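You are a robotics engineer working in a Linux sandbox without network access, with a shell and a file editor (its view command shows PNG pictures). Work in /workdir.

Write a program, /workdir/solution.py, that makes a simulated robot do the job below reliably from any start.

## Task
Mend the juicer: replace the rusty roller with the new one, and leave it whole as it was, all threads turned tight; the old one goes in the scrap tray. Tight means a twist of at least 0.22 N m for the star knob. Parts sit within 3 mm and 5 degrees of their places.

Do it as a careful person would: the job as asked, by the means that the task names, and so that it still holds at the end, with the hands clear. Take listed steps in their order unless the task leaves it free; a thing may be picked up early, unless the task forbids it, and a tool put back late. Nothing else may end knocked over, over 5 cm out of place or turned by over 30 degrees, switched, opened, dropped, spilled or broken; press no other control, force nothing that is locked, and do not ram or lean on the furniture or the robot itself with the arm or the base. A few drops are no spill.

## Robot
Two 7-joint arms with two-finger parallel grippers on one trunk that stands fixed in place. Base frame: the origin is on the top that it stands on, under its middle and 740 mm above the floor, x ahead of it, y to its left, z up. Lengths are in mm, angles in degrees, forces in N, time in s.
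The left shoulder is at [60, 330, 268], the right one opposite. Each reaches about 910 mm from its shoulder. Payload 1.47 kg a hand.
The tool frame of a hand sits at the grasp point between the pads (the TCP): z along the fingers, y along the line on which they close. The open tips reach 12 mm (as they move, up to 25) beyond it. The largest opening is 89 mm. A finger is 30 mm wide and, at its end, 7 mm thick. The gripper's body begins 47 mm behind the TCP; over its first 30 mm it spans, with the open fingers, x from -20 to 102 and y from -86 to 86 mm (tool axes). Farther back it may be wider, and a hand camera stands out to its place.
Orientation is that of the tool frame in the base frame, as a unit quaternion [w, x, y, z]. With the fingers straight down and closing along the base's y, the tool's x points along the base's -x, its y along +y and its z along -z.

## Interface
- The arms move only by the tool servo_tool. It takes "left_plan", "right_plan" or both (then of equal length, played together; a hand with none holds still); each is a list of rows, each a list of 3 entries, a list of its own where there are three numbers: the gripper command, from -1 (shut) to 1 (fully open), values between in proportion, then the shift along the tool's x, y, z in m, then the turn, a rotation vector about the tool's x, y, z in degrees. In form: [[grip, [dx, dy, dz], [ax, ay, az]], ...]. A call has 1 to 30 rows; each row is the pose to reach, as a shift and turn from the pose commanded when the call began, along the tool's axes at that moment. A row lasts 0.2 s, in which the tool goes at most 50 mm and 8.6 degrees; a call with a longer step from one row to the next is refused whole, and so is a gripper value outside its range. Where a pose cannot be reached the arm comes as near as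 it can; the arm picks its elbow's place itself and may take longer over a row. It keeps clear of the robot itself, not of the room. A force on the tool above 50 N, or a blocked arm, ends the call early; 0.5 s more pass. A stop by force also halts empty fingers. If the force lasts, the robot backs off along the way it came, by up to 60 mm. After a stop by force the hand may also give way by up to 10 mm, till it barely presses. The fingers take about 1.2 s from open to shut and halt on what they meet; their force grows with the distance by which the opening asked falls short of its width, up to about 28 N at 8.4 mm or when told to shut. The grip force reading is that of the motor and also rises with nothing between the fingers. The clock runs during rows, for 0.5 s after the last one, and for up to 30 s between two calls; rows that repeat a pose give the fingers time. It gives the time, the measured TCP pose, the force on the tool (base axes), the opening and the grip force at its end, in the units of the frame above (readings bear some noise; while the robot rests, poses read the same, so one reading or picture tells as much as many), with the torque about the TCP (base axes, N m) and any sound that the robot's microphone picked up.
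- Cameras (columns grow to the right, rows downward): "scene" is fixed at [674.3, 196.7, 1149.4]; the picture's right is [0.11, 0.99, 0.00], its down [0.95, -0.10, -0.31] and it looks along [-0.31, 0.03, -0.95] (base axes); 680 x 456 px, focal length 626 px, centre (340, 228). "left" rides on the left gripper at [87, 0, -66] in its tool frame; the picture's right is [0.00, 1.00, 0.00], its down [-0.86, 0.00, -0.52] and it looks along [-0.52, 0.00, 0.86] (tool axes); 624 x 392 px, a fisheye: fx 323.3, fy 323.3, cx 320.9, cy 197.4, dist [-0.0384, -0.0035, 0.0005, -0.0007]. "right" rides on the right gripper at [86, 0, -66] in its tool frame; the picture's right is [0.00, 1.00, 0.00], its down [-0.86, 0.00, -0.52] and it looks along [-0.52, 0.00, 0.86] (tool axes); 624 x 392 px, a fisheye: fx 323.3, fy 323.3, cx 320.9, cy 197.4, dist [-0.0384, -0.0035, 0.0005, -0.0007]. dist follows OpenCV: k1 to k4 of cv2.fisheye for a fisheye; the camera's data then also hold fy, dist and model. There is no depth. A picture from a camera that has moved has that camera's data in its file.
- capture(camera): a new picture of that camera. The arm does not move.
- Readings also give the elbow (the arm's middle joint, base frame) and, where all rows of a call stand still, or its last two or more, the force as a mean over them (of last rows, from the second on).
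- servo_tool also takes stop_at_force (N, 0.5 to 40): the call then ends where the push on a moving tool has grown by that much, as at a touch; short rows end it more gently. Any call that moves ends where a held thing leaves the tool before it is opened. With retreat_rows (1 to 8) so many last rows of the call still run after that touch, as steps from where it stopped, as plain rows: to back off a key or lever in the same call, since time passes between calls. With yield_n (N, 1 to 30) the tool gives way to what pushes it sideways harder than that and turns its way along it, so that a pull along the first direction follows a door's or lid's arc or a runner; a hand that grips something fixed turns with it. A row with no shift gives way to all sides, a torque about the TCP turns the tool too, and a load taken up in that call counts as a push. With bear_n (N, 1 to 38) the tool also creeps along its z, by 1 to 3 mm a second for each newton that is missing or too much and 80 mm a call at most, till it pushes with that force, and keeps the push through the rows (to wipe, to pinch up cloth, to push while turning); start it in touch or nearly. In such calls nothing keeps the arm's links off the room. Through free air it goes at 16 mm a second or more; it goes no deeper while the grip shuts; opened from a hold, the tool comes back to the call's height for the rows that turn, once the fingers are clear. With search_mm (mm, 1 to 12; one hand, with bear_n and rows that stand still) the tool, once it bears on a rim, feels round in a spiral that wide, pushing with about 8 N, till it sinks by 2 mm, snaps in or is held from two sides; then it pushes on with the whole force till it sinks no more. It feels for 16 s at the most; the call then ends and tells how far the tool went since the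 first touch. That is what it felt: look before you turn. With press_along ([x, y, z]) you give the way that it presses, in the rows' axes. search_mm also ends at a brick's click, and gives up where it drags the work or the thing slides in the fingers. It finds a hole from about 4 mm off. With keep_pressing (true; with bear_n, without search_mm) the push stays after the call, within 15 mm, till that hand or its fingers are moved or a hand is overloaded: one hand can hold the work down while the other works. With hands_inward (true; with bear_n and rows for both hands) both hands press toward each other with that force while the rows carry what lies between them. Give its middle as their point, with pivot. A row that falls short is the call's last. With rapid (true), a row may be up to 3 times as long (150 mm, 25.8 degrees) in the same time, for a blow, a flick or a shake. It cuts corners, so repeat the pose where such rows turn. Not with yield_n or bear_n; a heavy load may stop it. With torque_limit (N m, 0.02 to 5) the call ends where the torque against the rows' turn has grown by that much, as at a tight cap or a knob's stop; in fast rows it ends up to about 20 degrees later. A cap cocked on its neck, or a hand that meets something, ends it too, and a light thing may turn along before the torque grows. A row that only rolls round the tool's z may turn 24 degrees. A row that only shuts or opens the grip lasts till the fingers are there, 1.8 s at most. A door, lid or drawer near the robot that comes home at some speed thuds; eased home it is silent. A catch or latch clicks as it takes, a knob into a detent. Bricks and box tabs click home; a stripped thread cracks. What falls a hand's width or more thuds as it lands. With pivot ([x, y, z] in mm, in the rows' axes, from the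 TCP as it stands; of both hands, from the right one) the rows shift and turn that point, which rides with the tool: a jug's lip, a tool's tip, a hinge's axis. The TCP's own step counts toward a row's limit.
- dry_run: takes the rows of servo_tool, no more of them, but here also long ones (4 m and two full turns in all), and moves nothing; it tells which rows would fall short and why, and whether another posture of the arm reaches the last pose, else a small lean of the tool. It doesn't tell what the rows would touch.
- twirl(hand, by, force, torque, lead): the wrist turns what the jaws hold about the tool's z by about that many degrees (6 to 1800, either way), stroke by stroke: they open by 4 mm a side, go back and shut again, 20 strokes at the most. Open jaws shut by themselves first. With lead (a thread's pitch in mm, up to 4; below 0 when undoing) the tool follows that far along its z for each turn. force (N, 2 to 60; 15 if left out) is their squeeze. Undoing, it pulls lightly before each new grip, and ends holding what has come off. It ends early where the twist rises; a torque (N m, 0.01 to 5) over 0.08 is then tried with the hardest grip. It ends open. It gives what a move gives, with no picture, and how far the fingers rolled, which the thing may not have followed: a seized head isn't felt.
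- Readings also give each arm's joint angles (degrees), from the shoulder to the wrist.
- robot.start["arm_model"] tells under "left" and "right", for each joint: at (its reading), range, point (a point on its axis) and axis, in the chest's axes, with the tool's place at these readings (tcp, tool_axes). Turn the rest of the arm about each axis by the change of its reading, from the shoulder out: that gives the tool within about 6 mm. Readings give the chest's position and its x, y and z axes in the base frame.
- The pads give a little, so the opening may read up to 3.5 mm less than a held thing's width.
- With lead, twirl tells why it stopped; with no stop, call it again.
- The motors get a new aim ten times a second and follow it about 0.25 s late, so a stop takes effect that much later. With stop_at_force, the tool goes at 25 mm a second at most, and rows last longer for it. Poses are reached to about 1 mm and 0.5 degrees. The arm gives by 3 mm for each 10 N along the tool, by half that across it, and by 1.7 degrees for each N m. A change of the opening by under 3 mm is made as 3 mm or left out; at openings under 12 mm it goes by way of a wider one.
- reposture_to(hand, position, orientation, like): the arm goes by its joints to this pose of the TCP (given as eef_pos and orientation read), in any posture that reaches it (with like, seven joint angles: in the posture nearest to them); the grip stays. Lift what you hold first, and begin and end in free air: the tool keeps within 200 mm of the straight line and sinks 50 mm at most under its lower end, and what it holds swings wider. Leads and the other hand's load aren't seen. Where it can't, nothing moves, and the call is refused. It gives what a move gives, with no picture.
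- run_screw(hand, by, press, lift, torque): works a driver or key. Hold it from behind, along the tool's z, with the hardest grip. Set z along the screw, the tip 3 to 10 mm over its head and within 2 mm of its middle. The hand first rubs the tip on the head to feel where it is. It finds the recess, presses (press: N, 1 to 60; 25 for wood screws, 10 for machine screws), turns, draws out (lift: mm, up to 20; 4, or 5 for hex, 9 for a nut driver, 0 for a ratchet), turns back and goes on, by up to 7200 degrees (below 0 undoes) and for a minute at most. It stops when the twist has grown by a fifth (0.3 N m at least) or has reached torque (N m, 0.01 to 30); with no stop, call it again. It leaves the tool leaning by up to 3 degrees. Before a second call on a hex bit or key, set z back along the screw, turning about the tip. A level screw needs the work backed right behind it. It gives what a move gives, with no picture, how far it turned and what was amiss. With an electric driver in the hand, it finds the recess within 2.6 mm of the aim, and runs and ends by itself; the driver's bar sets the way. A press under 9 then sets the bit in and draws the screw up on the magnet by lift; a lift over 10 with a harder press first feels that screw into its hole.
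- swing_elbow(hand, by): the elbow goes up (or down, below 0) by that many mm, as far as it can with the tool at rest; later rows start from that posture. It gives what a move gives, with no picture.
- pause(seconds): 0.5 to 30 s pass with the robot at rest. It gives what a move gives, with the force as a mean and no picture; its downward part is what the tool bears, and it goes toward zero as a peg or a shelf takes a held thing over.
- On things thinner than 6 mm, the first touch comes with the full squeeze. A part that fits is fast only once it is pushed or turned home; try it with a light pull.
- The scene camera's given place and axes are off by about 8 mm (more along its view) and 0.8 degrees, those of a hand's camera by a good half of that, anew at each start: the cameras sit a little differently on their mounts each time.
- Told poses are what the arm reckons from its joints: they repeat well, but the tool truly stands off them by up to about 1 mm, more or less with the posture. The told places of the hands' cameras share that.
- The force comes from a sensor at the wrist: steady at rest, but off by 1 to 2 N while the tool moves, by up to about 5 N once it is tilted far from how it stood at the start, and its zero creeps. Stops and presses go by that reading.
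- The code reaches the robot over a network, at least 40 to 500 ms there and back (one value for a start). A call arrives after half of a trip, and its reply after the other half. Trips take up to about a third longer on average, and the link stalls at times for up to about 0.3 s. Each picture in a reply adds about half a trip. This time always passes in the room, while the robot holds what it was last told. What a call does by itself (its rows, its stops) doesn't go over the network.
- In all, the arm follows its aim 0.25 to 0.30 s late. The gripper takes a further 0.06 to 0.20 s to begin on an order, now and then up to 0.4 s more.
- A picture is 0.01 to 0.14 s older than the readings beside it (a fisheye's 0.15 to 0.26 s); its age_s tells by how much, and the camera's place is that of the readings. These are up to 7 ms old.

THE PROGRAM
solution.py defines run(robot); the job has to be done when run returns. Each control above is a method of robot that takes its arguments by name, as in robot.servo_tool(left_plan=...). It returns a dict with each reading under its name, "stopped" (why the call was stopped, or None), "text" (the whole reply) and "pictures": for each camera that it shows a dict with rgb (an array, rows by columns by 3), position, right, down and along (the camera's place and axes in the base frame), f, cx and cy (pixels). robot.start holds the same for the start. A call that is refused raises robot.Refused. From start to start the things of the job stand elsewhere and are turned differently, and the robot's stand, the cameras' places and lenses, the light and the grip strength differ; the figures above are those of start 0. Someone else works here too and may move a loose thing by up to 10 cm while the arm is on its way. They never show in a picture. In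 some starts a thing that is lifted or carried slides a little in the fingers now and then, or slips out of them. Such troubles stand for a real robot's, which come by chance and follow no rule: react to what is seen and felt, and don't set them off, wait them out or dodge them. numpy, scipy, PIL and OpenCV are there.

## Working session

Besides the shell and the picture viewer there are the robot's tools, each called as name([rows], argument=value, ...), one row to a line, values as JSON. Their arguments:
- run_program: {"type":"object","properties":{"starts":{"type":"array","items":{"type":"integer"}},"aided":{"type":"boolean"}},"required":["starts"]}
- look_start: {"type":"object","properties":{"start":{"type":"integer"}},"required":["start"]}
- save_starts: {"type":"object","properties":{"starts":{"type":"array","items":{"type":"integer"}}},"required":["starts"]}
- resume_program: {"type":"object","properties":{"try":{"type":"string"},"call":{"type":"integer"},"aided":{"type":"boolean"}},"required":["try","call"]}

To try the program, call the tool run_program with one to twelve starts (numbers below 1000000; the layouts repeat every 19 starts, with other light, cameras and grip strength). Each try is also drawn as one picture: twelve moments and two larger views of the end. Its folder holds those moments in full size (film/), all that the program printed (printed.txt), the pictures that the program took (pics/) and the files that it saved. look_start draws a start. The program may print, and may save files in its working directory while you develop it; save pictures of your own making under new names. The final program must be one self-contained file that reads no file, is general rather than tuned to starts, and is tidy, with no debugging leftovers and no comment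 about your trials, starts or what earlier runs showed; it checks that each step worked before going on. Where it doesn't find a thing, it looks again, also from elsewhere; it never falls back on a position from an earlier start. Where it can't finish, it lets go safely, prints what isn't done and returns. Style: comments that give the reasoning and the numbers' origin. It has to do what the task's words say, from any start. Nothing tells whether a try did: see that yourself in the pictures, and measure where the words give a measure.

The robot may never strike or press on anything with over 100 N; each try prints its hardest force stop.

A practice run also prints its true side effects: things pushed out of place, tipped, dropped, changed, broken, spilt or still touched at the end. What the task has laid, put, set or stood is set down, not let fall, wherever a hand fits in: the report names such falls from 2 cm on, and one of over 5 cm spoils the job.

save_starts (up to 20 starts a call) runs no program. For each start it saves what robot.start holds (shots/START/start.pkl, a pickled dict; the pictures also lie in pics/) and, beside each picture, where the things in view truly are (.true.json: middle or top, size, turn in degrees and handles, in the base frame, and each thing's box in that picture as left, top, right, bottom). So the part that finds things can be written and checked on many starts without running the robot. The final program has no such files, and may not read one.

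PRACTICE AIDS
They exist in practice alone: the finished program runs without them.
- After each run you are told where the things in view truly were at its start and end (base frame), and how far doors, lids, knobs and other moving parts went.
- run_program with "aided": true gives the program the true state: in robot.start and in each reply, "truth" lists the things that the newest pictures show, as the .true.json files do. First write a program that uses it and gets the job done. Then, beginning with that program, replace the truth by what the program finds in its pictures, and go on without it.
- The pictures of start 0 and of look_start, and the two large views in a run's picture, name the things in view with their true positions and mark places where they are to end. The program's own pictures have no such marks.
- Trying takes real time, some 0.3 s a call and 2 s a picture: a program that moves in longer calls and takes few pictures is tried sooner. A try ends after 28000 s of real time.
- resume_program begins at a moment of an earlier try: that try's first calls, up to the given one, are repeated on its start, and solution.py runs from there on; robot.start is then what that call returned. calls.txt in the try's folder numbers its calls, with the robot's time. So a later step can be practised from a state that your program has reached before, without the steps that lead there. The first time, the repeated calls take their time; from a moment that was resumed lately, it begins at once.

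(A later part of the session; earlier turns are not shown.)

```bash
cd /workdir && ls && wc -l src/* dev/* && cat src/0_head.py src/a_geometry.py src/b_things.py
```

```text
build.py
dev
pics
runs
shots
solution.py
src
start0
tmp
   21 src/0_head.py
  163 src/a_geometry.py
   69 src/b_things.py
  236 src/f_vision.py
   44 src/k_kin.py
  300 src/m_arm.py
  153 src/p_parts.py
  190 src/r_bench.py
  373 src/t_job.py
   26 dev/e1.py
   30 dev/e2.py
   43 dev/e3.py
   41 dev/e4.py
   26 dev/e5.py
   31 dev/fake.py
   29 dev/logs.py
   50 dev/rec.py
   41 dev/refine.py
   54 dev/survey.py
    3 dev/tr.sh
   44 dev/vt.py
   59 dev/xlib.py
 2026 total
"""Mend the cane juicer: swap its rusty roller for the new one.

Lengths are in mm, angles in degrees, forces in N, torques in N m.
"""

import itertools
import math

import cv2
import numpy as np
from scipy.spatial.transform import Rotation


class Trouble(Exception):
    """A step did not work out."""


class Lost(Trouble):
    """The thing that was held has left the fingers."""


# ---------------------------------------------------------------------------
# Geometry
# ---------------------------------------------------------------------------

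UP = np.array([0.0, 0.0, 1.0])


def unit(v):
    return v / np.linalg.norm(v)


def wrap(angle):
    return (angle + 180.0) % 360.0 - 180.0


def bearing(v):
    return math.degrees(math.atan2(v[1], v[0]))


def level(angle):
    """The level unit vector with this bearing."""
    return np.array([math.cos(math.radians(angle)), math.sin(math.radians(angle)), 0.0])


def turn(axis, angle):
    x, y, z = axis
    cross = np.array([[0.0, -z, y], [z, 0.0, -x], [-y, x, 0.0]])
    a = math.radians(angle)
    return np.eye(3) + math.sin(a) * cross + (1.0 - math.cos(a)) * cross @ cross


def turn_vector(matrix):
    return Rotation.from_matrix(matrix).as_rotvec(degrees=True)


class Frame:
    """A rigid pose: its axes (as columns) and its origin."""

    def __init__(self, origin=(0.0, 0.0, 0.0), axes=None):
        self.p = np.array(origin, float)
        self.R = np.eye(3) if axes is None else np.array(axes, float)

    def __call__(self, points):
        return np.asarray(points, float) @ self.R.T + self.p

    def __mul__(self, other):
        return Frame(self(other.p), self.R @ other.R)

    def local(self, points):
        return (np.asarray(points, float) - self.p) @ self.R

    def inverse(self):
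        return Frame(-self.R.T @ self.p, self.R.T)

    def shifted(self, by):
        return Frame(self.p + by, self.R)

    def nudged(self, six):
        """Shifted by six[:3] mm and turned by six[3:] degrees, in its own axes."""
        return self * Frame(six[:3], Rotation.from_rotvec(six[3:], degrees=True).as_matrix())

    @property
    def yaw(self):
        return bearing(self.R[:, 0])


def upright(origin, yaw=0.0):
    return Frame(origin, turn(UP, yaw))


def pointing(origin, axis):
    """A frame whose z is this axis and whose y is level."""
    axis = unit(np.asarray(axis, float))
    y = np.cross(UP, axis)
    y = unit(y) if np.linalg.norm(y) > 1e-6 else np.array([0.0, 1.0, 0.0])
    return Frame(origin, np.column_stack([np.cross(y, axis), y, axis]))


def hand_pose(point, heading, tilt=0.0):
    """The tool with its fingers down and its camera toward this bearing.

    A tilt about the closing line raises the camera's side.
    """
    x = level(heading)
    axes = np.column_stack([x, np.cross(-UP, x), -UP])
    return Frame(point, axes @ turn((0.0, 1.0, 0.0), tilt))


def heading_of(pose):
    return bearing(np.cross(pose.R[:, 1], -UP))


def tilt_of(pose):
    return math.degrees(math.atan2(pose.R[:, 2] @ level(heading_of(pose)), -pose.R[2, 2]))


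class Solid:
    """A box, or a cylinder along its own z, with the name of its paint."""

    def __init__(self, frame, half, is_round, paint):
        self.frame, self.half = frame, np.array(half, float)
        self.is_round, self.paint = is_round, paint

    def placed(self, frame):
        return Solid(frame * self.frame, self.half, self.is_round, self.paint)

    def grown(self, by):
        return Solid(self.frame, self.half + by, self.is_round, self.paint)

    def distance(self, points):
        """How far the points lie outside the surface (below zero inside)."""
        q = np.abs(self.frame.local(points))
        if self.is_round:
            q = np.stack([np.hypot(q[..., 0], q[..., 1]), q[..., 2]], -1) - self.half[1:]
        else:
            q = q - self.half
        return np.linalg.norm(np.maximum(q, 0.0), axis=-1) + np.minimum(q.max(-1), 0.0)

    def depth(self, eye, rays):
        """How far each unit ray from the eye goes till it enters (inf for a miss)."""
        out = np.full(len(rays), np.inf)
        to = self.frame.p - eye
        slack = to @ to - self.half @ self.half
        near = np.flatnonzero(rays @ to > math.sqrt(slack)) if slack > 0 else np.arange(len(rays))
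        o, d = self.frame.local(eye), rays[near] @ self.frame.R + 1e-9
        first, second = (-self.half - o) / d, (self.half - o) / d
        enter, leave = np.minimum(first, second).max(1), np.maximum(first, second).min(1)
        if self.is_round:
            a, b = (d[:, :2] ** 2).sum(1), d[:, :2] @ o[:2]
            square = b * b - a * (o[:2] @ o[:2] - self.half[0] ** 2)
            root = np.sqrt(np.maximum(square, 0.0))
            enter = np.maximum(enter, (-b - root) / a)
            leave = np.where(square > 0, np.minimum(leave, (root - b) / a), -1.0)
        hit = (enter < leave) & (leave > 0)
        out[near[hit]] = np.maximum(enter[hit], 0.0)
        return out


def box(xs, ys, zs, paint):
    spans = np.array([xs, ys, zs], float)
    return Solid(Frame(spans.mean(1)), np.ptp(spans, axis=1) / 2, False, paint)


def post(x, y, radius, zs, paint):
    return Solid(Frame((x, y, np.mean(zs))), (radius, radius, np.ptp(zs) / 2), True, paint)


def rod(a, b, radius, paint):
    a, b = np.asarray(a, float), np.asarray(b, float)
    half = (radius, radius, np.linalg.norm(b - a) / 2)
    return Solid(pointing((a + b) / 2, b - a), half, True, paint)


def placed(solids, frame):
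    return [solid.placed(frame) for solid in solids]


def clearance(solids, points, radii=0.0):
    """For each ball, the gap to the nearest of the solids."""
    gaps = np.full(np.shape(points)[:-1], 1e4)
    for solid in solids:
        gaps = np.minimum(gaps, solid.distance(points))
    return gaps - radii


# ---------------------------------------------------------------------------
# The things, as measured in calibrated pictures and by touch
# ---------------------------------------------------------------------------

# The juicer's frame lies on the bench midway between the studs, x along the
# machine and y away from the label. Edges of the paint "unsure" aren't fitted.
STUDS = ((-84.0, 0.0), (84.0, 0.0))
BUSHES = ((23.5, -13.6), (-23.5, -13.6), (0.0, 27.1))
BED_TOP, ROLLER_SEAT, PLATE_SEAT, KNOB_SEAT, STUD_TOP = 43.0, 82.0, 123.0, 131.0, 143.0

BED = [box((-100, 100), (-43, 56), (35, BED_TOP), "green"),
       box((-110, -60), (-49.5, 62.5), (0, 35), "brown"),
       box((60, 110), (-49.5, 62.5), (0, 35), "brown")]
BED += [post(x, y, 10.5, (BED_TOP, BED_TOP + 0.1), "brass") for x, y in BUSHES]
BED += [post(x, y, 7, (BED_TOP, BED_TOP + 0.2), "unsure") for x, y in BUSHES]
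FITTINGS = [box((-60, 60), (-43, 56), (0, 35), "unsure"), box((-134, 134), (-5, 18), (0, 3), "unsure")]
FITTINGS += [post(x, y, 9, (BED_TOP, PLATE_SEAT), "unsure") for x, y in STUDS]
FITTINGS += [post(x, y, 4, (PLATE_SEAT, STUD_TOP), "unsure") for x, y in STUDS]

# The plate's frame is on its underside, between the stud holes.
HANDLE_Y = 6.5
PLATE = [box((-100, 100), (-43, 56), (0, 8), "green"),
         box((-33, 33), (HANDLE_Y - 6.5, HANDLE_Y + 6.5), (32, 43), "black"),
         box((-31.5, -22.5), (HANDLE_Y - 5.5, HANDLE_Y + 5.5), (8, 32), "black"),
         box((22.5, 31.5), (HANDLE_Y - 5.5, HANDLE_Y + 5.5), (8, 32), "black")]
PLATE_MARKS = [box((-45.2, 45.2), (-40.7, -27.4), (8, 8.1), "paper")]
PLATE_MARKS += [post(x, y, 10.5, (8, 8.1), "brass") for x, y in BUSHES]
PLATE_MARKS += [post(x, y, 7, (8, 8.2), "unsure") for x, y in BUSHES]

# The knob's frame is under its sleeve.
KNOB = [post(0, 0, 17.5, (14.5, 27), "black"), post(0, 0, 9, (0, 14.5), "brass")]
STAR = [post(0, 0, 15.4, (14.5, 26.6), "black"), KNOB[1]]
STAR += [post(*10.3 * level(angle)[:2], 7.1, (14.5, 25.9), "black") for angle in range(30, 360, 60)]


def roller(side="unsure", ends="unsure"):
    """A roller about its middle, z along its axis."""
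    return [post(0, 0, 22, (-39, 39), side), post(0, 0, 6, (-62, 62), side),
            post(0, 0, 21.9, (-39.1, 39.1), ends)]


TRAY = [box((-90, 90), (-55, 55), (0, 4), "blue")]
TRAY += [box((x - 1.5, x + 1.5), (-55, 55), (0, 36), "blue") for x in (-88.5, 88.5)]
TRAY += [box((-90, 90), (y - 1.5, y + 1.5), (0, 36), "blue") for y in (-53.5, 53.5)]

# The block with a hole, in which a roller can stand.
BLOCK_TOP = 26.0
BLOCK = [box((-30, 30), (-30, 30), (0, BLOCK_TOP), "brown"), post(0, 0, 8, (26, 26.1), "hole"),
         box((-54, 54), (-11, 11), (0, 3), "unsure")]

# The leaflet's frame is the middle of its front edge; it leans back over its foot.
LEAFLET = [box((-210, 210), (0, 297), (-2, 0), "paper").placed(Frame(axes=turn((1, 0, 0), 63))),
           box((-210, 210), (2, 193), (0, 2), "unsure"), box((-210, 210), (135, 193), (0, 200), "unsure")]

# The mast between the two arms, in the base frame.
MAST = [post(0, 0, 50, (0, 92), "unsure"), box((-125, 73), (-28, 28), (90, 106), "unsure"),
        rod((-8, 0, 100), (-190, 0, 800), 24, "unsure")]

# The juicer is screwed to its bench, so the walls and the wall shelf with its
# brackets have their places in the juicer's frame.
BENCH = ((-700, 700), (-325, 535))
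ROOM = [box(*BENCH, (-40, 0), "wood"),
        box((-1000, 1500), (550, 700), (-100, 1500), "unsure"),
        box((-1000, -875), (-1000, 700), (-100, 1500), "unsure"),
        box((-470, 440), (410, 550), (670, 715), "unsure"),
        box((-365, -325), (410, 550), (570, 715), "unsure"),
        box((300, 340), (410, 550), (570, 715), "unsure")]
```

```bash
cd /workdir && cat src/t_job.py
```

```text
# ---------------------------------------------------------------------------
# The job
# ---------------------------------------------------------------------------

class Job(Bench):
    """The handling of the parts, and the steps of the repair."""

    # Taking and leaving

    def reach_for(self, part, suits=None):
        """Brings the open hand round a part, looking again on the way since it may be moved."""
        arm = self.arm
        for _ in range(6):
            if part.pose is None:
                self.seek(part)
            planned, obstacles = part.pose, self.solids()
            arm.jaws = part.opening
            for grasp, joints in arm.approaches(part.grasps(arm), part.rise, obstacles, part.opening, 1.0):
                if (suits is None or suits(grasp, joints)) and arm.travel(raised(grasp, part.rise), obstacles, [grasp]):
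                    break
            else:
                return False
            for height in (part.rise, part.rise / 2, 0):
                at_home = part.in_place
                goal = raised(grasp, height) + (*(part.pose.p - planned.p), 0, 0)
                if isinstance(part, Plate) or isinstance(part, Roller) and not part.standing:
                    goal[3] += swivel(planned, part.pose, part)
                if height < part.rise and arm.feel(goal, 5.0, 0.0):
                    break
                if height == 0:
                    return True
                if not self.locate(part, [self.look()]):
                    if not at_home:
                        part.pose = None
                    break
                if np.linalg.norm(part.pose.p - planned.p) > 6 or abs(swivel(planned, part.pose, part)) > 8:
                    break
            arm.feel(raised(arm.at, raised(grasp, part.rise)[2] - arm.at[2]), 15.0, 0.0)
            if part.pose is None:
                self.seek(part, planned.p)
        raise Trouble(f"the hand could not get round the {part.name}")

    def close_on(self, part):
        """Grips; the pads give by up to 3.5 mm, and they bring a loose thing to their middle."""
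        arm = self.arm
        arm.grip(0.0)
        if not part.width - 4.5 < arm.opening < part.width + 2:
            arm.grip(part.opening)
            raise Trouble(f"the fingers did not shut on the {part.name}")
        self.hold(part)

    def hold(self, part):
        arm = self.arm
        part.grip = arm.pose.inverse() * part.pose
        part.pose, self.held, arm.load = None, part, placed(part.model, part.grip)
        dbg("grip", part.name, part.grip.p, part.grip.R[:, 2])
        self.check_grip("gripped")

    def check_grip(self, tag):
        """Measures how the thing sits in the fingers now; it can slide and turn only between the pads."""
        arm, part = self.arm, self.held
        self.robot.tag = tag  # DEV
        view = self.look()
        self.robot.tag = ""  # DEV
        view.fingers = placed(finger_solids(arm.opening), arm.pose)
        model = placed(part.looks(arm.pose * part.grip), part.grip)
        pose, share = fit([view], model, arm.pose, (1, 0.5, 5, 0.5, 2, 0.5), self.solids(seen=True))
        change = arm.pose.inverse() * pose
        dbg("in hand", tag, part.name, change.p, turn_vector(change.R), round(share, 2), "foot", (change * part.grip)((0, 0, part.foot)) - part.grip((0, 0, part.foot)))
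        if share > 0.25:
            part.grip = change * part.grip
            arm.load = placed(part.model, part.grip)
        dbg_held(self.robot, arm, part)  # DEV

    def let_go(self, opening):
        arm, part = self.arm, self.held
        part.pose = arm.pose * part.grip
        self.held, arm.load = None, []
        arm.grip(opening)

    def lift(self, by):
        """Straight up; more than 12 N beyond what it bore means that something has caught."""
        if self.arm.feel(raised(self.arm.at, by), 18.0, 0.0):
            raise Trouble("something caught on the way up")

    def carrying(self, place, heading, grip=None):
        """The stance in which the held thing stands upright with its foot at this place."""
        part = self.held or self.new
        grip = grip or part.grip
        x, _, z = -grip.R[:, 2]
        tilt = math.degrees(math.atan2(-x, z))
        return stance(place - hand_pose((0, 0, 0), heading, tilt)(grip((0, 0, part.foot))), heading, tilt)

    def heading_for(self, yaw):
        """The heading that gives the held plate this yaw."""
        return yaw - (pose_of(self.carrying(np.zeros(3), 0.0)) * self.held.grip).yaw

    def parking_spots(self):
        """Free places for the held part: near the juicer, away from the new roller and from other things."""
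        arm, part = self.arm, self.held
        grid = self.juicer([(x, y, 0) for x in range(-400, 401, 20) for y in range(-260, 341, 20)])
        reach = np.linalg.norm((grid - arm.foot)[:, :2], axis=1)
        grid = grid[(reach > 225) & (reach < 520)]
        things = self.solids()
        things = [solid for solid in things if solid.paint != "wood"] + arm.column()
        spots = []
        for yaw in (0, 90, -90) if part is self.plate else (0,):
            outline = covering_balls([Solid(s.frame, np.maximum(s.half, (17, 17, 17)), s.is_round, "") for s in part.model[:1]])
            points = grid[:, None] + upright((0, 0, 0), self.juicer.yaw + yaw)(outline[:, :3] * (1, 1, 0))
            room = np.min([clearance(things, points + z * UP, 17).min(1) for z in (10, 60, 110)], 0)
            for other in (self.new, self.block):
                if other.pose is not None:
                    room = np.minimum(room, np.linalg.norm((points - other.pose.p)[..., :2], axis=-1).min(1) - 90)
            cost = np.linalg.norm((grid - part.home.p)[:, :2], axis=1) + 4 * np.maximum(70 - room, 0) + abs(yaw)
            spots += [(cost[i], grid[i], yaw, points[i]) for i in np.flatnonzero(room > 25)]
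        for _, place, yaw, points in sorted(spots, key=lambda spot: spot[0]):
            if (self.juicer.local(points)[:, 1] > BENCH[1][0] + 70).all() and self.bare(points, self.views).mean() > 0.8:
                headings = [self.heading_for(self.juicer.yaw + yaw)] if part is self.plate else arm.headings(place, 45)
                yield from (self.carrying(place, heading) for heading in headings)

    def park(self):
        """Stands the held part on a free piece of the bench."""
        arm, part = self.arm, self.held
        obstacles = self.solids()
        for goal, _ in arm.approaches(self.parking_spots(), 130, obstacles, part.opening, 3.0):
            if arm.travel(raised(goal, 130), obstacles, [goal]):
                break
        else:
            raise Trouble(f"there is no room to put the {part.name} down")
        self.check_grip("park")
        touched = arm.feel(raised(goal, -8), 4.0, 20.0)
        if not touched or arm.pose.p[2] > goal[2] + 8:
            raise Trouble(f"the {part.name} did not come to rest on the bench")
        self.let_go(part.opening)
        part.pose = upright(part.pose.p * (1, 1, 0), part.pose.yaw)
        self.lift(part.rise)
        self.locate(part, [self.look()])

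    def insert(self, seat, headings, rise, lead):
        """Lowers the held part till its foot is at the seat; it enters its hole over the last lead mm."""
        arm, part = self.arm, self.held
        obstacles = self.solids()
        goals = [self.carrying(seat, heading) for heading in headings]
        for goal, _ in arm.approaches(goals, rise, obstacles, part.width + 10, 1.0):
            if arm.travel(raised(goal, rise), obstacles, [goal]):
                break
        else:
            raise Trouble(f"the {part.name} can't be brought to its place")
        self.check_grip("insert")
        goal = self.carrying(seat, goal[3])
        if arm.feel(raised(goal, lead + 5), 5.0, 0.0):
            raise Trouble(f"the {part.name} met something above its place")
        dbg("entry miss", (arm.pose.p - goal[:3]))
        self.check_grip("entry")
        arm.feel(raised(goal, -4), 7.0, lead + 10)
        dbg("depth", (arm.pose.p - goal[:3]))
        if arm.pose.p[2] > goal[2] + 3:
            stopped = arm.call(arm.rows([arm.aim] * 3), arm.aim, bear_n=12, search_mm=5)
            dbg("searched", stopped, (arm.pose.p - goal[:3]))
            arm.feel(raised(arm.at, goal[2] - 4 - arm.at[2]), 7.0, lead + 10)
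            dbg("depth", (arm.pose.p - goal[:3]))
        if arm.pose.p[2] > goal[2] + 3:
            raise Trouble(f"the {part.name} did not go into its place")

    # The steps

    def unscrew(self, knob):
        arm = self.arm
        if not self.reach_for(knob):
            raise Trouble("a star knob is out of reach")
        knob.home, knob.heading = knob.pose, arm.at[3]
        centre, turned = arm.at, 0
        for _ in range(24):
            low, high = arm.roll_range(self.solids(knob), knob.opening)
            arm.roll(low, 0.0) if low else None
            arm.move(stance(centre[:3] + turned / 360 * UP, arm.at[3]))
            free, height = arm.force[2], arm.pose.p[2]
            arm.jaws = 0.0
            arm.roll(high - low, (high - low) / 360, pull=4.0)
            turned += high - low
            dbg("stroke", low, high, turned, "pull", arm.force[2] - free, "rose", arm.pose.p[2] - height)
            if arm.force[2] - free > -2 and turned > 720:
                break
            arm.grip(knob.opening - 4)
        else:
            raise Trouble("a star knob does not come off")
        knob.pose = upright((*knob.home.p[:2], arm.pose.p[2] - 30), 0)
        knob.lead = turned / 360
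        self.hold(knob)
        self.lift(25)
        self.park()

    def screw_on(self, knob):
        arm = self.arm
        self.reach_for(knob)
        self.close_on(knob)
        self.lift(30)
        self.insert(knob.home.p + 6 * UP, [knob.heading] + arm.headings(knob.home.p), 30, 6)
        height = arm.pose.p[2]
        centre = stance((*knob.home.p[:2], height), 0)
        self.let_go(knob.opening - 4)
        turned = 0
        for _ in range(14):
            low, high = arm.roll_range(self.solids(knob), knob.opening)
            arm.roll(high, 0.0) if high else None
            arm.move(stance(centre[:3] - turned / 360 * UP, arm.at[3]))
            arm.grip(0.0)
            start = arm.at[3]
            stopped = arm.roll(low - high, (low - high) / 360 - 0.7, torque_limit=0.12, pace=23 if turned < 1400 else 12)
            turned += (start - arm.at[3]) % 360
            dbg("on", low, high, turned, stopped, arm.force, arm.torque)
            if stopped:
                break
            arm.grip(knob.opening - 4)
        for _ in range(12):
            if arm.torque[2] > 0.35:
                break
            arm.roll(-4, 0.0)
            dbg("tighten", arm.at[3], arm.torque)
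        arm.grip(knob.opening)
        knob.pose = knob.home
        self.lift(knob.rise)
        self.locate(knob, [self.look()])

    def lift_plate(self):
        plate = self.plate
        self.reach_for(plate)
        plate.home = plate.pose
        self.close_on(plate)
        self.lift(35)
        self.park()

    def scrap(self):
        arm, part = self.arm, self.old
        self.reach_for(part)
        self.new.home = upright(part.pose.p, part.home.yaw)
        self.close_on(part)
        self.lift(135)
        self.lay_in_tray()

    def lay_in_tray(self):
        """Sets the lower pin on the tray's floor, then swings round it till the roller lies."""
        arm, part, tray = self.arm, self.held, self.tray
        views = self.look_down_on(tray.pose.p, (270, 320), (0, -40, 40), 1)
        if not self.locate(tray, views):
            self.seek(tray)
        self.check_grip("tray")
        down = -part.grip.R[:, 2]
        slant = math.degrees(math.atan2(down[0], down[2]))
        tilt = max(0.0, 30 - slant)
        pad = np.array([0.0, 0.0, 14.0])
        length = (part.grip((0, 0, part.foot)) - pad) @ down
        obstacles = self.solids()

        def swing(heading):
            pin = tray.pose((0, 0, 4)) + 58 * level(heading)
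            stances = []
            for lean in np.radians(np.linspace(slant + tilt, 90, 25)):
                height = max(length * math.cos(lean) + 4 * math.sin(lean), (length - 23) * math.cos(lean) + 22 * math.sin(lean))
                point = pin - length * math.sin(lean) * level(heading) + height * UP
                stances.append(stance(hand_pose(point, heading, tilt)(-pad), heading, tilt))
            return stances

        headings = [tray.pose.yaw + side + by for by in (0, 10, -10, 20, -20) for side in (0, 180)]
        for heading in headings:
            path = swing(heading)
            if arm.gaps(path, obstacles, 58, []).min() > 2 and arm.travel(raised(path[0], 60), obstacles, path[::6]):
                break
        else:
            raise Trouble("the scrap tray is out of reach")
        if not arm.feel(raised(path[0], -8), 4.0, 20.0):
            raise Trouble("the tray's floor was not felt")
        miss = arm.pose.p[2] - path[0][2]
        dbg("tray touch", miss, J_head(self, heading))
        stopped = arm.play(path[1:], stop_at_force=20)
        dbg("swung", stopped, arm.force)
        self.let_go(58.0)
        part.pose = pointing(tray.pose((0, 0, 26)), level(heading))
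        self.lift(90)
        self.locate(part, [self.look()])

    def seats(self, grip, place, headings):
        return [self.carrying(place, heading, grip) for heading in headings]

    def fit_new_roller(self):
        arm, part = self.arm, self.new
        bush = part.home((0, 0, part.foot))
        sides = sorted((part.home.yaw, part.home.yaw + 180), key=lambda h: abs(wrap(h - arm.outward(bush))))

        def leads_to(place, headings, rise):
            def suits(grasp, joints):
                grip = upended(pose_of(grasp).inverse() * part.pose)
                goals = [goal for goal in self.seats(grip, place, headings) if -50 < goal[4] <= 90]
                return any(arm.approaches(goals, rise, self.solids(part), part.width + 10, 1.0, placed(part.model, grip),
                                          start=raised(grasp, 40), joints=joints))
            return suits

        for _ in range(3):
            if part.pose is not None and part.standing and self.reach_for(part, leads_to(bush, sides, 135)):
                break
            if self.block.pose is None:
                self.seek(self.block)
            hole = self.block.pose((0, 0, BLOCK_TOP - 23))
            if not self.reach_for(part, leads_to(hole, arm.headings(hole), 50)):
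                raise Trouble("the new roller is out of reach")
            self.close_on(part)
            part.grip = upended(part.grip)
            self.lift(40)
            self.insert(hole, arm.headings(hole), 50, 23)
            self.let_go(60.0)
            part.pose = upright(hole + 62 * UP)
            self.lift(90)
        self.close_on(part)
        self.lift(40)
        self.insert(bush, sides, 135, 23)
        self.let_go(54.0)
        part.pose = part.home
        self.lift(80)
        self.locate(part, [self.look()])

    def refit_plate(self):
        plate = self.plate
        self.reach_for(plate)
        self.close_on(plate)
        self.lift(30)
        self.insert(plate.home.p, [self.heading_for(plate.home.yaw)], 45, 21)
        self.let_go(plate.opening)
        plate.pose = plate.home
        self.lift(plate.rise)
        self.locate(plate, [self.look()])

    def mend(self):
        self.survey()
        for knob in self.knobs:
            self.unscrew(knob)
        self.lift_plate()
        self.scrap()
        self.fit_new_roller()
        self.refit_plate()
        for knob in self.knobs:
            self.screw_on(knob)
        self.look_down_on(self.juicer.p, (300, 350), (0, 40, -40), 1)


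def J_head(job, heading):
    return wrap(heading - job.juicer.yaw)


def upended(grip):
    """A held roller's frame with its upper end toward the wrist."""
    return grip if grip.R[2, 2] < 0 else grip * Frame(axes=turn((1, 0, 0), 180))


def swivel(before, after, part):
    """How far a part has turned on the bench, where that matters to the grip."""
    if isinstance(part, Plate):
        return wrap(after.yaw - before.yaw)
    if isinstance(part, Roller) and not part.standing:
        return wrap(2 * (bearing(after.R[:, 2]) - bearing(before.R[:, 2]))) / 2
    return 0.0


def run(robot):
    robot = Recorder(robot)  # DEV
    job = Job(robot)
    try:
        job.mend()
    except Trouble as trouble:
        dbg("TROUBLE", trouble, [f.name for f in _tb.extract_tb(trouble.__traceback__)])
        dbg_after(job)  # DEV
        print(f"Not done: {trouble}.")
```

```bash
cd /workdir && cat src/m_arm.py src/k_kin.py
```

```text
def hand_balls(opening):
    """Balls (x, y, z, radius) that cover the hand, in the tool's frame."""
    pad = opening / 2
    # The tips swing on an arc: 12 mm beyond the TCP when open, 24 mm from half open on.
    tip = np.interp(opening, (40, 70, 89), (24, 19, 12))
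    balls = [(86, 0, -86, 27), (52, 0, -100, 18), (-42, 0, -97, 23), (-42, 0, -120, 23)]
    balls += [(0, 0, z, 46) for z in (-165, -205, -250)]
    for side in (-1, 1):
        balls += [(x, side * (pad + 4), tip - 4, 4) for x in (-11, 0, 11)]
        balls += [(x, side * (pad + 6), tip - back, 6) for x in (-9, 0, 9) for back in (13, 25, 37)]
        balls += [(0, side * (pad + 15), tip - 56, 16), (0, side * (pad + 22), -62, 19)]
        balls += [(0, side * 22, z, 32) for z in (-79, -115)]
    return np.array(balls, float)


def finger_solids(opening):
    """What the fingers hide from the hand's camera, with 2 mm to spare."""
    pad, tip = opening / 2, np.interp(opening, (40, 70, 89), (24, 19, 12))
    solids = [box((-25, 25), (-60, 60), (-90, -44), "hand")]
    for side in (-1, 1):
        solids += [box((-17, 17), side * np.array([pad - 1.5, pad + 15]), (tip - 50, tip + 2), "hand"),
                   box((-20, 20), side * np.array([pad - 1.5, pad + 42]), (-70, tip - 36), "hand")]
    return solids


def covering_balls(solids):
    """Balls along each cylinder, or all over each box."""
    balls = []
    for solid in solids:
        radius = solid.half[0] if solid.is_round else solid.half.min()
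        spans = [np.linspace(-1, 1, int(h / max(radius, 9)) + 1) * max(h - radius / 2, 0)
                 if h > radius or solid.is_round and i == 2 else [0.0] for i, h in enumerate(solid.half)]
        balls += [(*solid.frame(p), radius) for p in itertools.product(*spans)]
    return np.array(balls, float).reshape(-1, 4)


def stance(point, heading, tilt=0.0):
    """A pose of the hand as five numbers, which paths can blend."""
    return np.array([*point, heading, tilt], float)


def raised(five, by):
    return five + (0, 0, by, 0, 0)


def pose_of(five):
    return hand_pose(five[:3], five[3], five[4])


def blend(corners, step, turn_step):
    """Stances along straight lines through the corners, without the first."""
    out = []
    for a, b in zip(corners, corners[1:]):
        count = max(np.linalg.norm(b[:3] - a[:3]) / step, np.linalg.norm(b[3:] - a[3:]) / turn_step)
        count = math.ceil(count - 1e-3)
        out += [a + (b - a) * (i + 1) / count for i in range(count)]
    return out


class Arm:
    """One arm: its readings, its plain moves and the planning of free paths."""

    def __init__(self, robot, hand):
        start = robot.start
        chest = Frame(start["chest position"], np.array(start["chest axes"], float).T)
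        self.robot, self.hand = robot, hand
        self.linkage = Linkage(start["arm_model"][hand], chest)
        self.foot = self.linkage.shoulder * (1, 1, 0)
        self.read(start)
        self.aim, self.jaws, self.load = self.pose, self.opening, []

    def read(self, reply):
        def reading(name):
            return np.array(reply[f"{self.hand}_{name}"], float)

        w, x, y, z = reading("orientation")
        self.pose = Frame(reading("eef_pos"), Rotation.from_quat([x, y, z, w]).as_matrix())
        self.joints, self.torque = reading("joint angles"), reading("wrist_torque")
        self.force = reading("mean force" if f"{self.hand}_mean force" in reply else "ft_force")
        self.opening, self.squeeze = float(reading("opening")), float(reading("grasp_force"))

    @property
    def at(self):
        return stance(self.aim.p, heading_of(self.aim), tilt_of(self.aim))

    def near(self, five):
        """The hand's stance, its heading within half a turn of the given one's."""
        at = self.at
        at[3] = five[3] + wrap(at[3] - five[3])
        return at

    def rows(self, poses):
        grip = float(np.clip(self.jaws / 44.5 - 1, -1, 1))
        return [[grip, (self.aim.local(pose.p) / 1000).tolist(),
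                 turn_vector(self.aim.R.T @ pose.R).tolist()] for pose in poses]

    def call(self, rows, end, **options):
        """Plays rows that end at this pose; gives the reason if they were cut short."""
        reply = self.robot.servo_tool(**{f"{self.hand}_plan": rows}, **options)
        self.read(reply)
        stopped = reply["stopped"]
        # The measured pose lags the commanded one by a little friction, so the
        # command is kept as long as it is known.
        astray = np.linalg.norm(self.pose.p - end.p) > 6 or np.linalg.norm(turn_vector(self.pose.R.T @ end.R)) > 3
        self.aim = self.pose if stopped or astray or "bear_n" in options else end
        if stopped and "left the tool" in stopped:
            raise Lost("the thing slipped out of the fingers")
        return stopped or ("fell short" if astray else None)

    def play(self, stances, **options):
        poses = [pose_of(five) for five in stances]
        # 20 rows of 8 degrees keep a call's turn under the half turn at which it would wrap.
        for first in range(0, len(poses), 20):
            part = poses[first:first + 20]
            stopped = self.call(self.rows(part), part[-1], **options)
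            if stopped:
                return stopped
        return None

    def move(self, *corners, step=40.0):
        """Through free air; the last 6 mm are slow, so that the arm is at rest for a picture."""
        corners = [self.near(corners[0]), *corners]
        stances = blend(corners, step, 8.0)
        if not stances:
            return
        before = ([corners[0]] + stances)[-2]
        stances[-1:] = [before + (stances[-1] - before) * part for part in (0.75, 1.0, 1.0)]
        stopped = self.play(stances)
        if stopped:
            raise Trouble(f"a move through free air ended early ({stopped})")
        # Nothing pushes the hand here, so the reading tells where the command has got to.
        miss = self.aim.inverse() * self.pose
        self.aim = self.aim.nudged(np.concatenate([miss.p, turn_vector(miss.R)]) / 2)

    def feel(self, goal, force, slowly=12.0):
        """A straight move that ends at a touch; tells whether it did.

        The stop comes 0.3 s late, so the last mm are made at half the speed.
        """
        start = self.near(goal)
        length = np.linalg.norm((goal - start)[:3])
        between = goal + (start - goal) * min(1.0, slowly / max(length, 0.01))
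        stances = blend([start, between], 5.0, 3.0) + blend([between, goal], 2.5, 3.0)
        return bool(self.play(stances + [goal, goal], stop_at_force=force))

    def roll(self, angle, rise, pace=23.0, pull=0.0, **options):
        """Turns the upright hand anticlockwise as it rises, then pulls up by some mm."""
        count = math.ceil(abs(angle) / pace)
        steps = [(rise * (i + 1) / count, angle * (i + 1) / count) for i in range(count)]
        steps += [(rise + pull, angle)] * 3
        grip = self.rows([self.aim])[0][0]
        rows = [[grip, [0.0, 0.0, -up / 1000], [0.0, 0.0, -by]] for up, by in [(0.0, 0.0)] + steps]
        return self.call(rows, self.aim * upright((0, 0, -rise - pull), -angle), **options)

    def grip(self, opening):
        self.jaws = opening
        self.call(self.rows([self.aim]), self.aim)

    def body(self, joints):
        """Balls round the upper arm and the forearm, whose housings stand out sideways."""
        points = self.linkage.forward(joints)[1]
        upper = [(*points[1] + (points[3] - points[1]) * part, 85) for part in (0.0, 0.35, 0.7, 1.0)]
        fore = [(*points[3] + (points[4] - points[3]) * part, 72) for part in (0.25, 0.5, 0.75, 1.0)]
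        return np.array(upper + fore)

    def column(self):
        """The arm's own foot and shoulder."""
        x, y, _ = self.foot
        return [post(x, y, 64, (0, 10), "white"), post(x, y, 50, (0, 200), "white"),
                post(x, y, 60, (170, 330), "white")]

    def solids(self):
        """The whole arm, as an obstacle for the other one."""
        points = self.linkage.forward(self.joints)[1]
        hand = [post(0, 0, max(60, self.opening), (-310, 25), "white"),
                box((0, 112), (-25, 25), (-115, -60), "black")]
        links = [rod(points[1], points[3], 90, "white"), rod(points[3], points[4], 80, "white")]
        return self.column() + links + placed(hand, self.pose)

    def gaps(self, stances, obstacles, opening=None, load=None):
        """The least gap of hand and load at each stance."""
        balls = np.vstack([hand_balls(self.opening if opening is None else opening),
                           covering_balls(self.load if load is None else load)])
        points = np.array([pose_of(five)(balls[:, :3]) for five in stances])
        return clearance(obstacles + self.column(), points, balls[:, 3]).min(1)

    def trace(self, joints, stances, obstacles):
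        """The joints at the end of a path, or None if the arm can't follow it freely."""
        bodies = [self.body(joints)]
        for five in stances:
            joints = self.linkage.follow(joints, pose_of(five))
            if joints is None:
                return None
            bodies.append(self.body(joints))
        bodies = np.array(bodies)
        gaps = clearance(obstacles, bodies[:, 1:, :3], bodies[:, 1:, 3]).min(1)
        return joints if gaps.min() >= min(gaps[0] - 1, 10) else None

    def detours(self, start, goal):
        """Paths up, across and down, straight or bowed round the shoulder, the shortest first."""
        paths = []
        a, b = start[:3] * (1, 1, 0) - self.foot, goal[:3] * (1, 1, 0) - self.foot
        swing = wrap(bearing(b) - bearing(a))
        top = max(start[2], goal[2])
        # The wrist's stop lies where the camera faces the shoulder; the turn must not pass there.
        spin = wrap(goal[3] - bearing(b)) - wrap(start[3] - bearing(a)) + swing
        heights = [top] + [z for z in (130, 175, 215, 255, 295, 345, 400) if z > top + 10]
        for height, bow in itertools.product(heights, (0, 260, 340)):
            up, over, end = start.copy(), goal.copy(), goal.copy()
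            up[2] = over[2] = height
            over[3] = end[3] = start[3] + spin
            corners = [start, up, over, end]
            if bow:
                for index, part in enumerate((0.25, 0.75)):
                    via = up + (over - up) * index
                    via[:2] = (self.foot + bow * level(bearing(a) + swing * part))[:2]
                    corners.insert(2 + index, via)
            paths.append(corners)
        return sorted(paths, key=lambda corners: len(blend(corners, 20.0, 4.0)))

    def route(self, goal, obstacles, then=(), start=None, joints=None, opening=None, load=None):
        """Corners of a free path to the goal and the joints after it, or None.

        The arm must also be able to follow the stances that come then.
        """
        start = self.at if start is None else start
        joints = self.joints if joints is None else joints
        ends = self.gaps([start, goal], obstacles, opening, load)
        if ends[1] < 0:
            return None
        tries = 0
        for corners in self.detours(start, goal):
            stances = np.array([start] + blend(corners, 12.0, 6.0))
            # 18 mm of room on the way; near its ends the path is as tight as they are.
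            near = [min(gap, 18) - 1 + 0.15 * np.linalg.norm((stances - five)[:, :2], axis=1)
                    for gap, five in zip(ends, (start, corners[-1]))]
            if (self.gaps(stances, obstacles, opening, load) < np.minimum(17, np.minimum(*near))).any():
                continue
            offset = corners[-1] - goal
            coarse = blend(corners + [five + offset for five in then], 50.0, 15.0)
            after = self.trace(joints, coarse, obstacles)
            if after is not None:
                return corners, after
            tries += 1
            if tries == 5:
                break
        return None

    def approaches(self, goals, rise, obstacles, opening, margin=2.0, load=None, **state):
        """Those goals that the hand can come down on, each with the joints there."""
        for goal in goals:
            above = raised(goal, rise)
            if (self.gaps([goal], obstacles, opening, [])[0] >= margin
                    and self.gaps(blend([goal, above], 8.0, 8.0), obstacles, opening, []).min() >= margin):
                found = self.route(above, obstacles, [goal], opening=opening, load=load, **state)
                if found:
                    yield goal, found[1]

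    def outward(self, point):
        return bearing(point[:2] - self.foot[:2])

    def headings(self, point, step=15):
        """Headings for the hand over a point, from the wrist's mid-range out."""
        return [self.outward(point) + by for by in sorted(range(-135, 136, step), key=abs)]

    def roll_range(self, obstacles, opening):
        """How far the hand can turn on the spot, clockwise and anticlockwise."""
        at, limits = self.at, []
        for way in (-15, 15):
            joints, angle = self.joints, 0
            while way * (wrap(at[3] - self.outward(at)) + angle + way) <= 15 * 140:
                step = [at + (0, 0, 0, angle + way, 0)]
                joints = self.trace(joints, step, obstacles)
                if joints is None or self.gaps(step, obstacles, opening, [])[0] < 3:
                    break
                angle += way
            limits.append(angle)
        return limits

    def raise_elbow(self):
        self.read(self.robot.swing_elbow(hand=self.hand, by=200))
        self.aim = self.pose

    def allowed(self, corners):
        """Asks the robot, which knows its own shape best."""
        stances = blend(corners, 150.0, 60.0)[:30]
        if not stances or abs(corners[-1][3] - corners[0][3]) > 175:
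            return True
        reply = self.robot.dry_run(**{f"{self.hand}_plan": self.rows([pose_of(five) for five in stances])})
        return "fall short" not in reply["text"]

    def travel(self, goal, obstacles, then=()):
        """Goes to the goal if there is a free path."""
        found = self.route(goal, obstacles, then)
        if found is None or not self.allowed(found[0]):
            return False
        self.move(*found[0][1:], step=30.0 if self.load else 45.0)
        return True


# ---------------------------------------------------------------------------
# The arm
# ---------------------------------------------------------------------------

class Linkage:
    """One arm's joints, from robot.start["arm_model"], in the base frame."""

    def __init__(self, model, chest):
        self.zero = np.array(model["at"], float)
        self.range = np.array(model["range"], float)
        self.points = chest(model["point"])
        self.axes = [unit(chest.R @ axis) for axis in np.array(model["axis"], float)]
        self.tool = chest * Frame(model["tcp"], np.array(model["tool_axes"], float).T)
        self.shoulder = self.points[0]

    def forward(self, joints):
        """The tool's pose, and each joint's point and axis."""
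        R, p = np.eye(3), np.zeros(3)
        points, axes = np.empty((7, 3)), np.empty((7, 3))
        for i, angle in enumerate(joints - self.zero):
            points[i], axes[i] = R @ self.points[i] + p, R @ self.axes[i]
            R = R @ turn(self.axes[i], angle)
            p = points[i] - R @ self.points[i]
        return Frame(p, R) * self.tool, points, axes

    def follow(self, joints, pose):
        """The joints after a short step to the pose, or None if it is out of reach.

        The arm's own controller takes the least joint motion, and so does this.
        """
        for _ in range(7):
            tool, points, axes = self.forward(joints)
            spin = pose.R @ tool.R.T
            spin = np.array([spin[2, 1] - spin[1, 2], spin[0, 2] - spin[2, 0], spin[1, 0] - spin[0, 1]])
            error = np.concatenate([(pose.p - tool.p) / 300.0, spin / 2])
            if np.linalg.norm(error) < 0.002:
                inside = (joints > self.range[:, 0] + 3) & (joints < self.range[:, 1] - 3)
                return joints if inside.all() else None
            jacobian = np.vstack([np.cross(axes, tool.p - points).T / 300.0, axes.T])
            step = jacobian.T @ np.linalg.solve(jacobian @ jacobian.T + 1e-4 * np.eye(6), error)
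            joints = joints + np.degrees(step)
        return None
```

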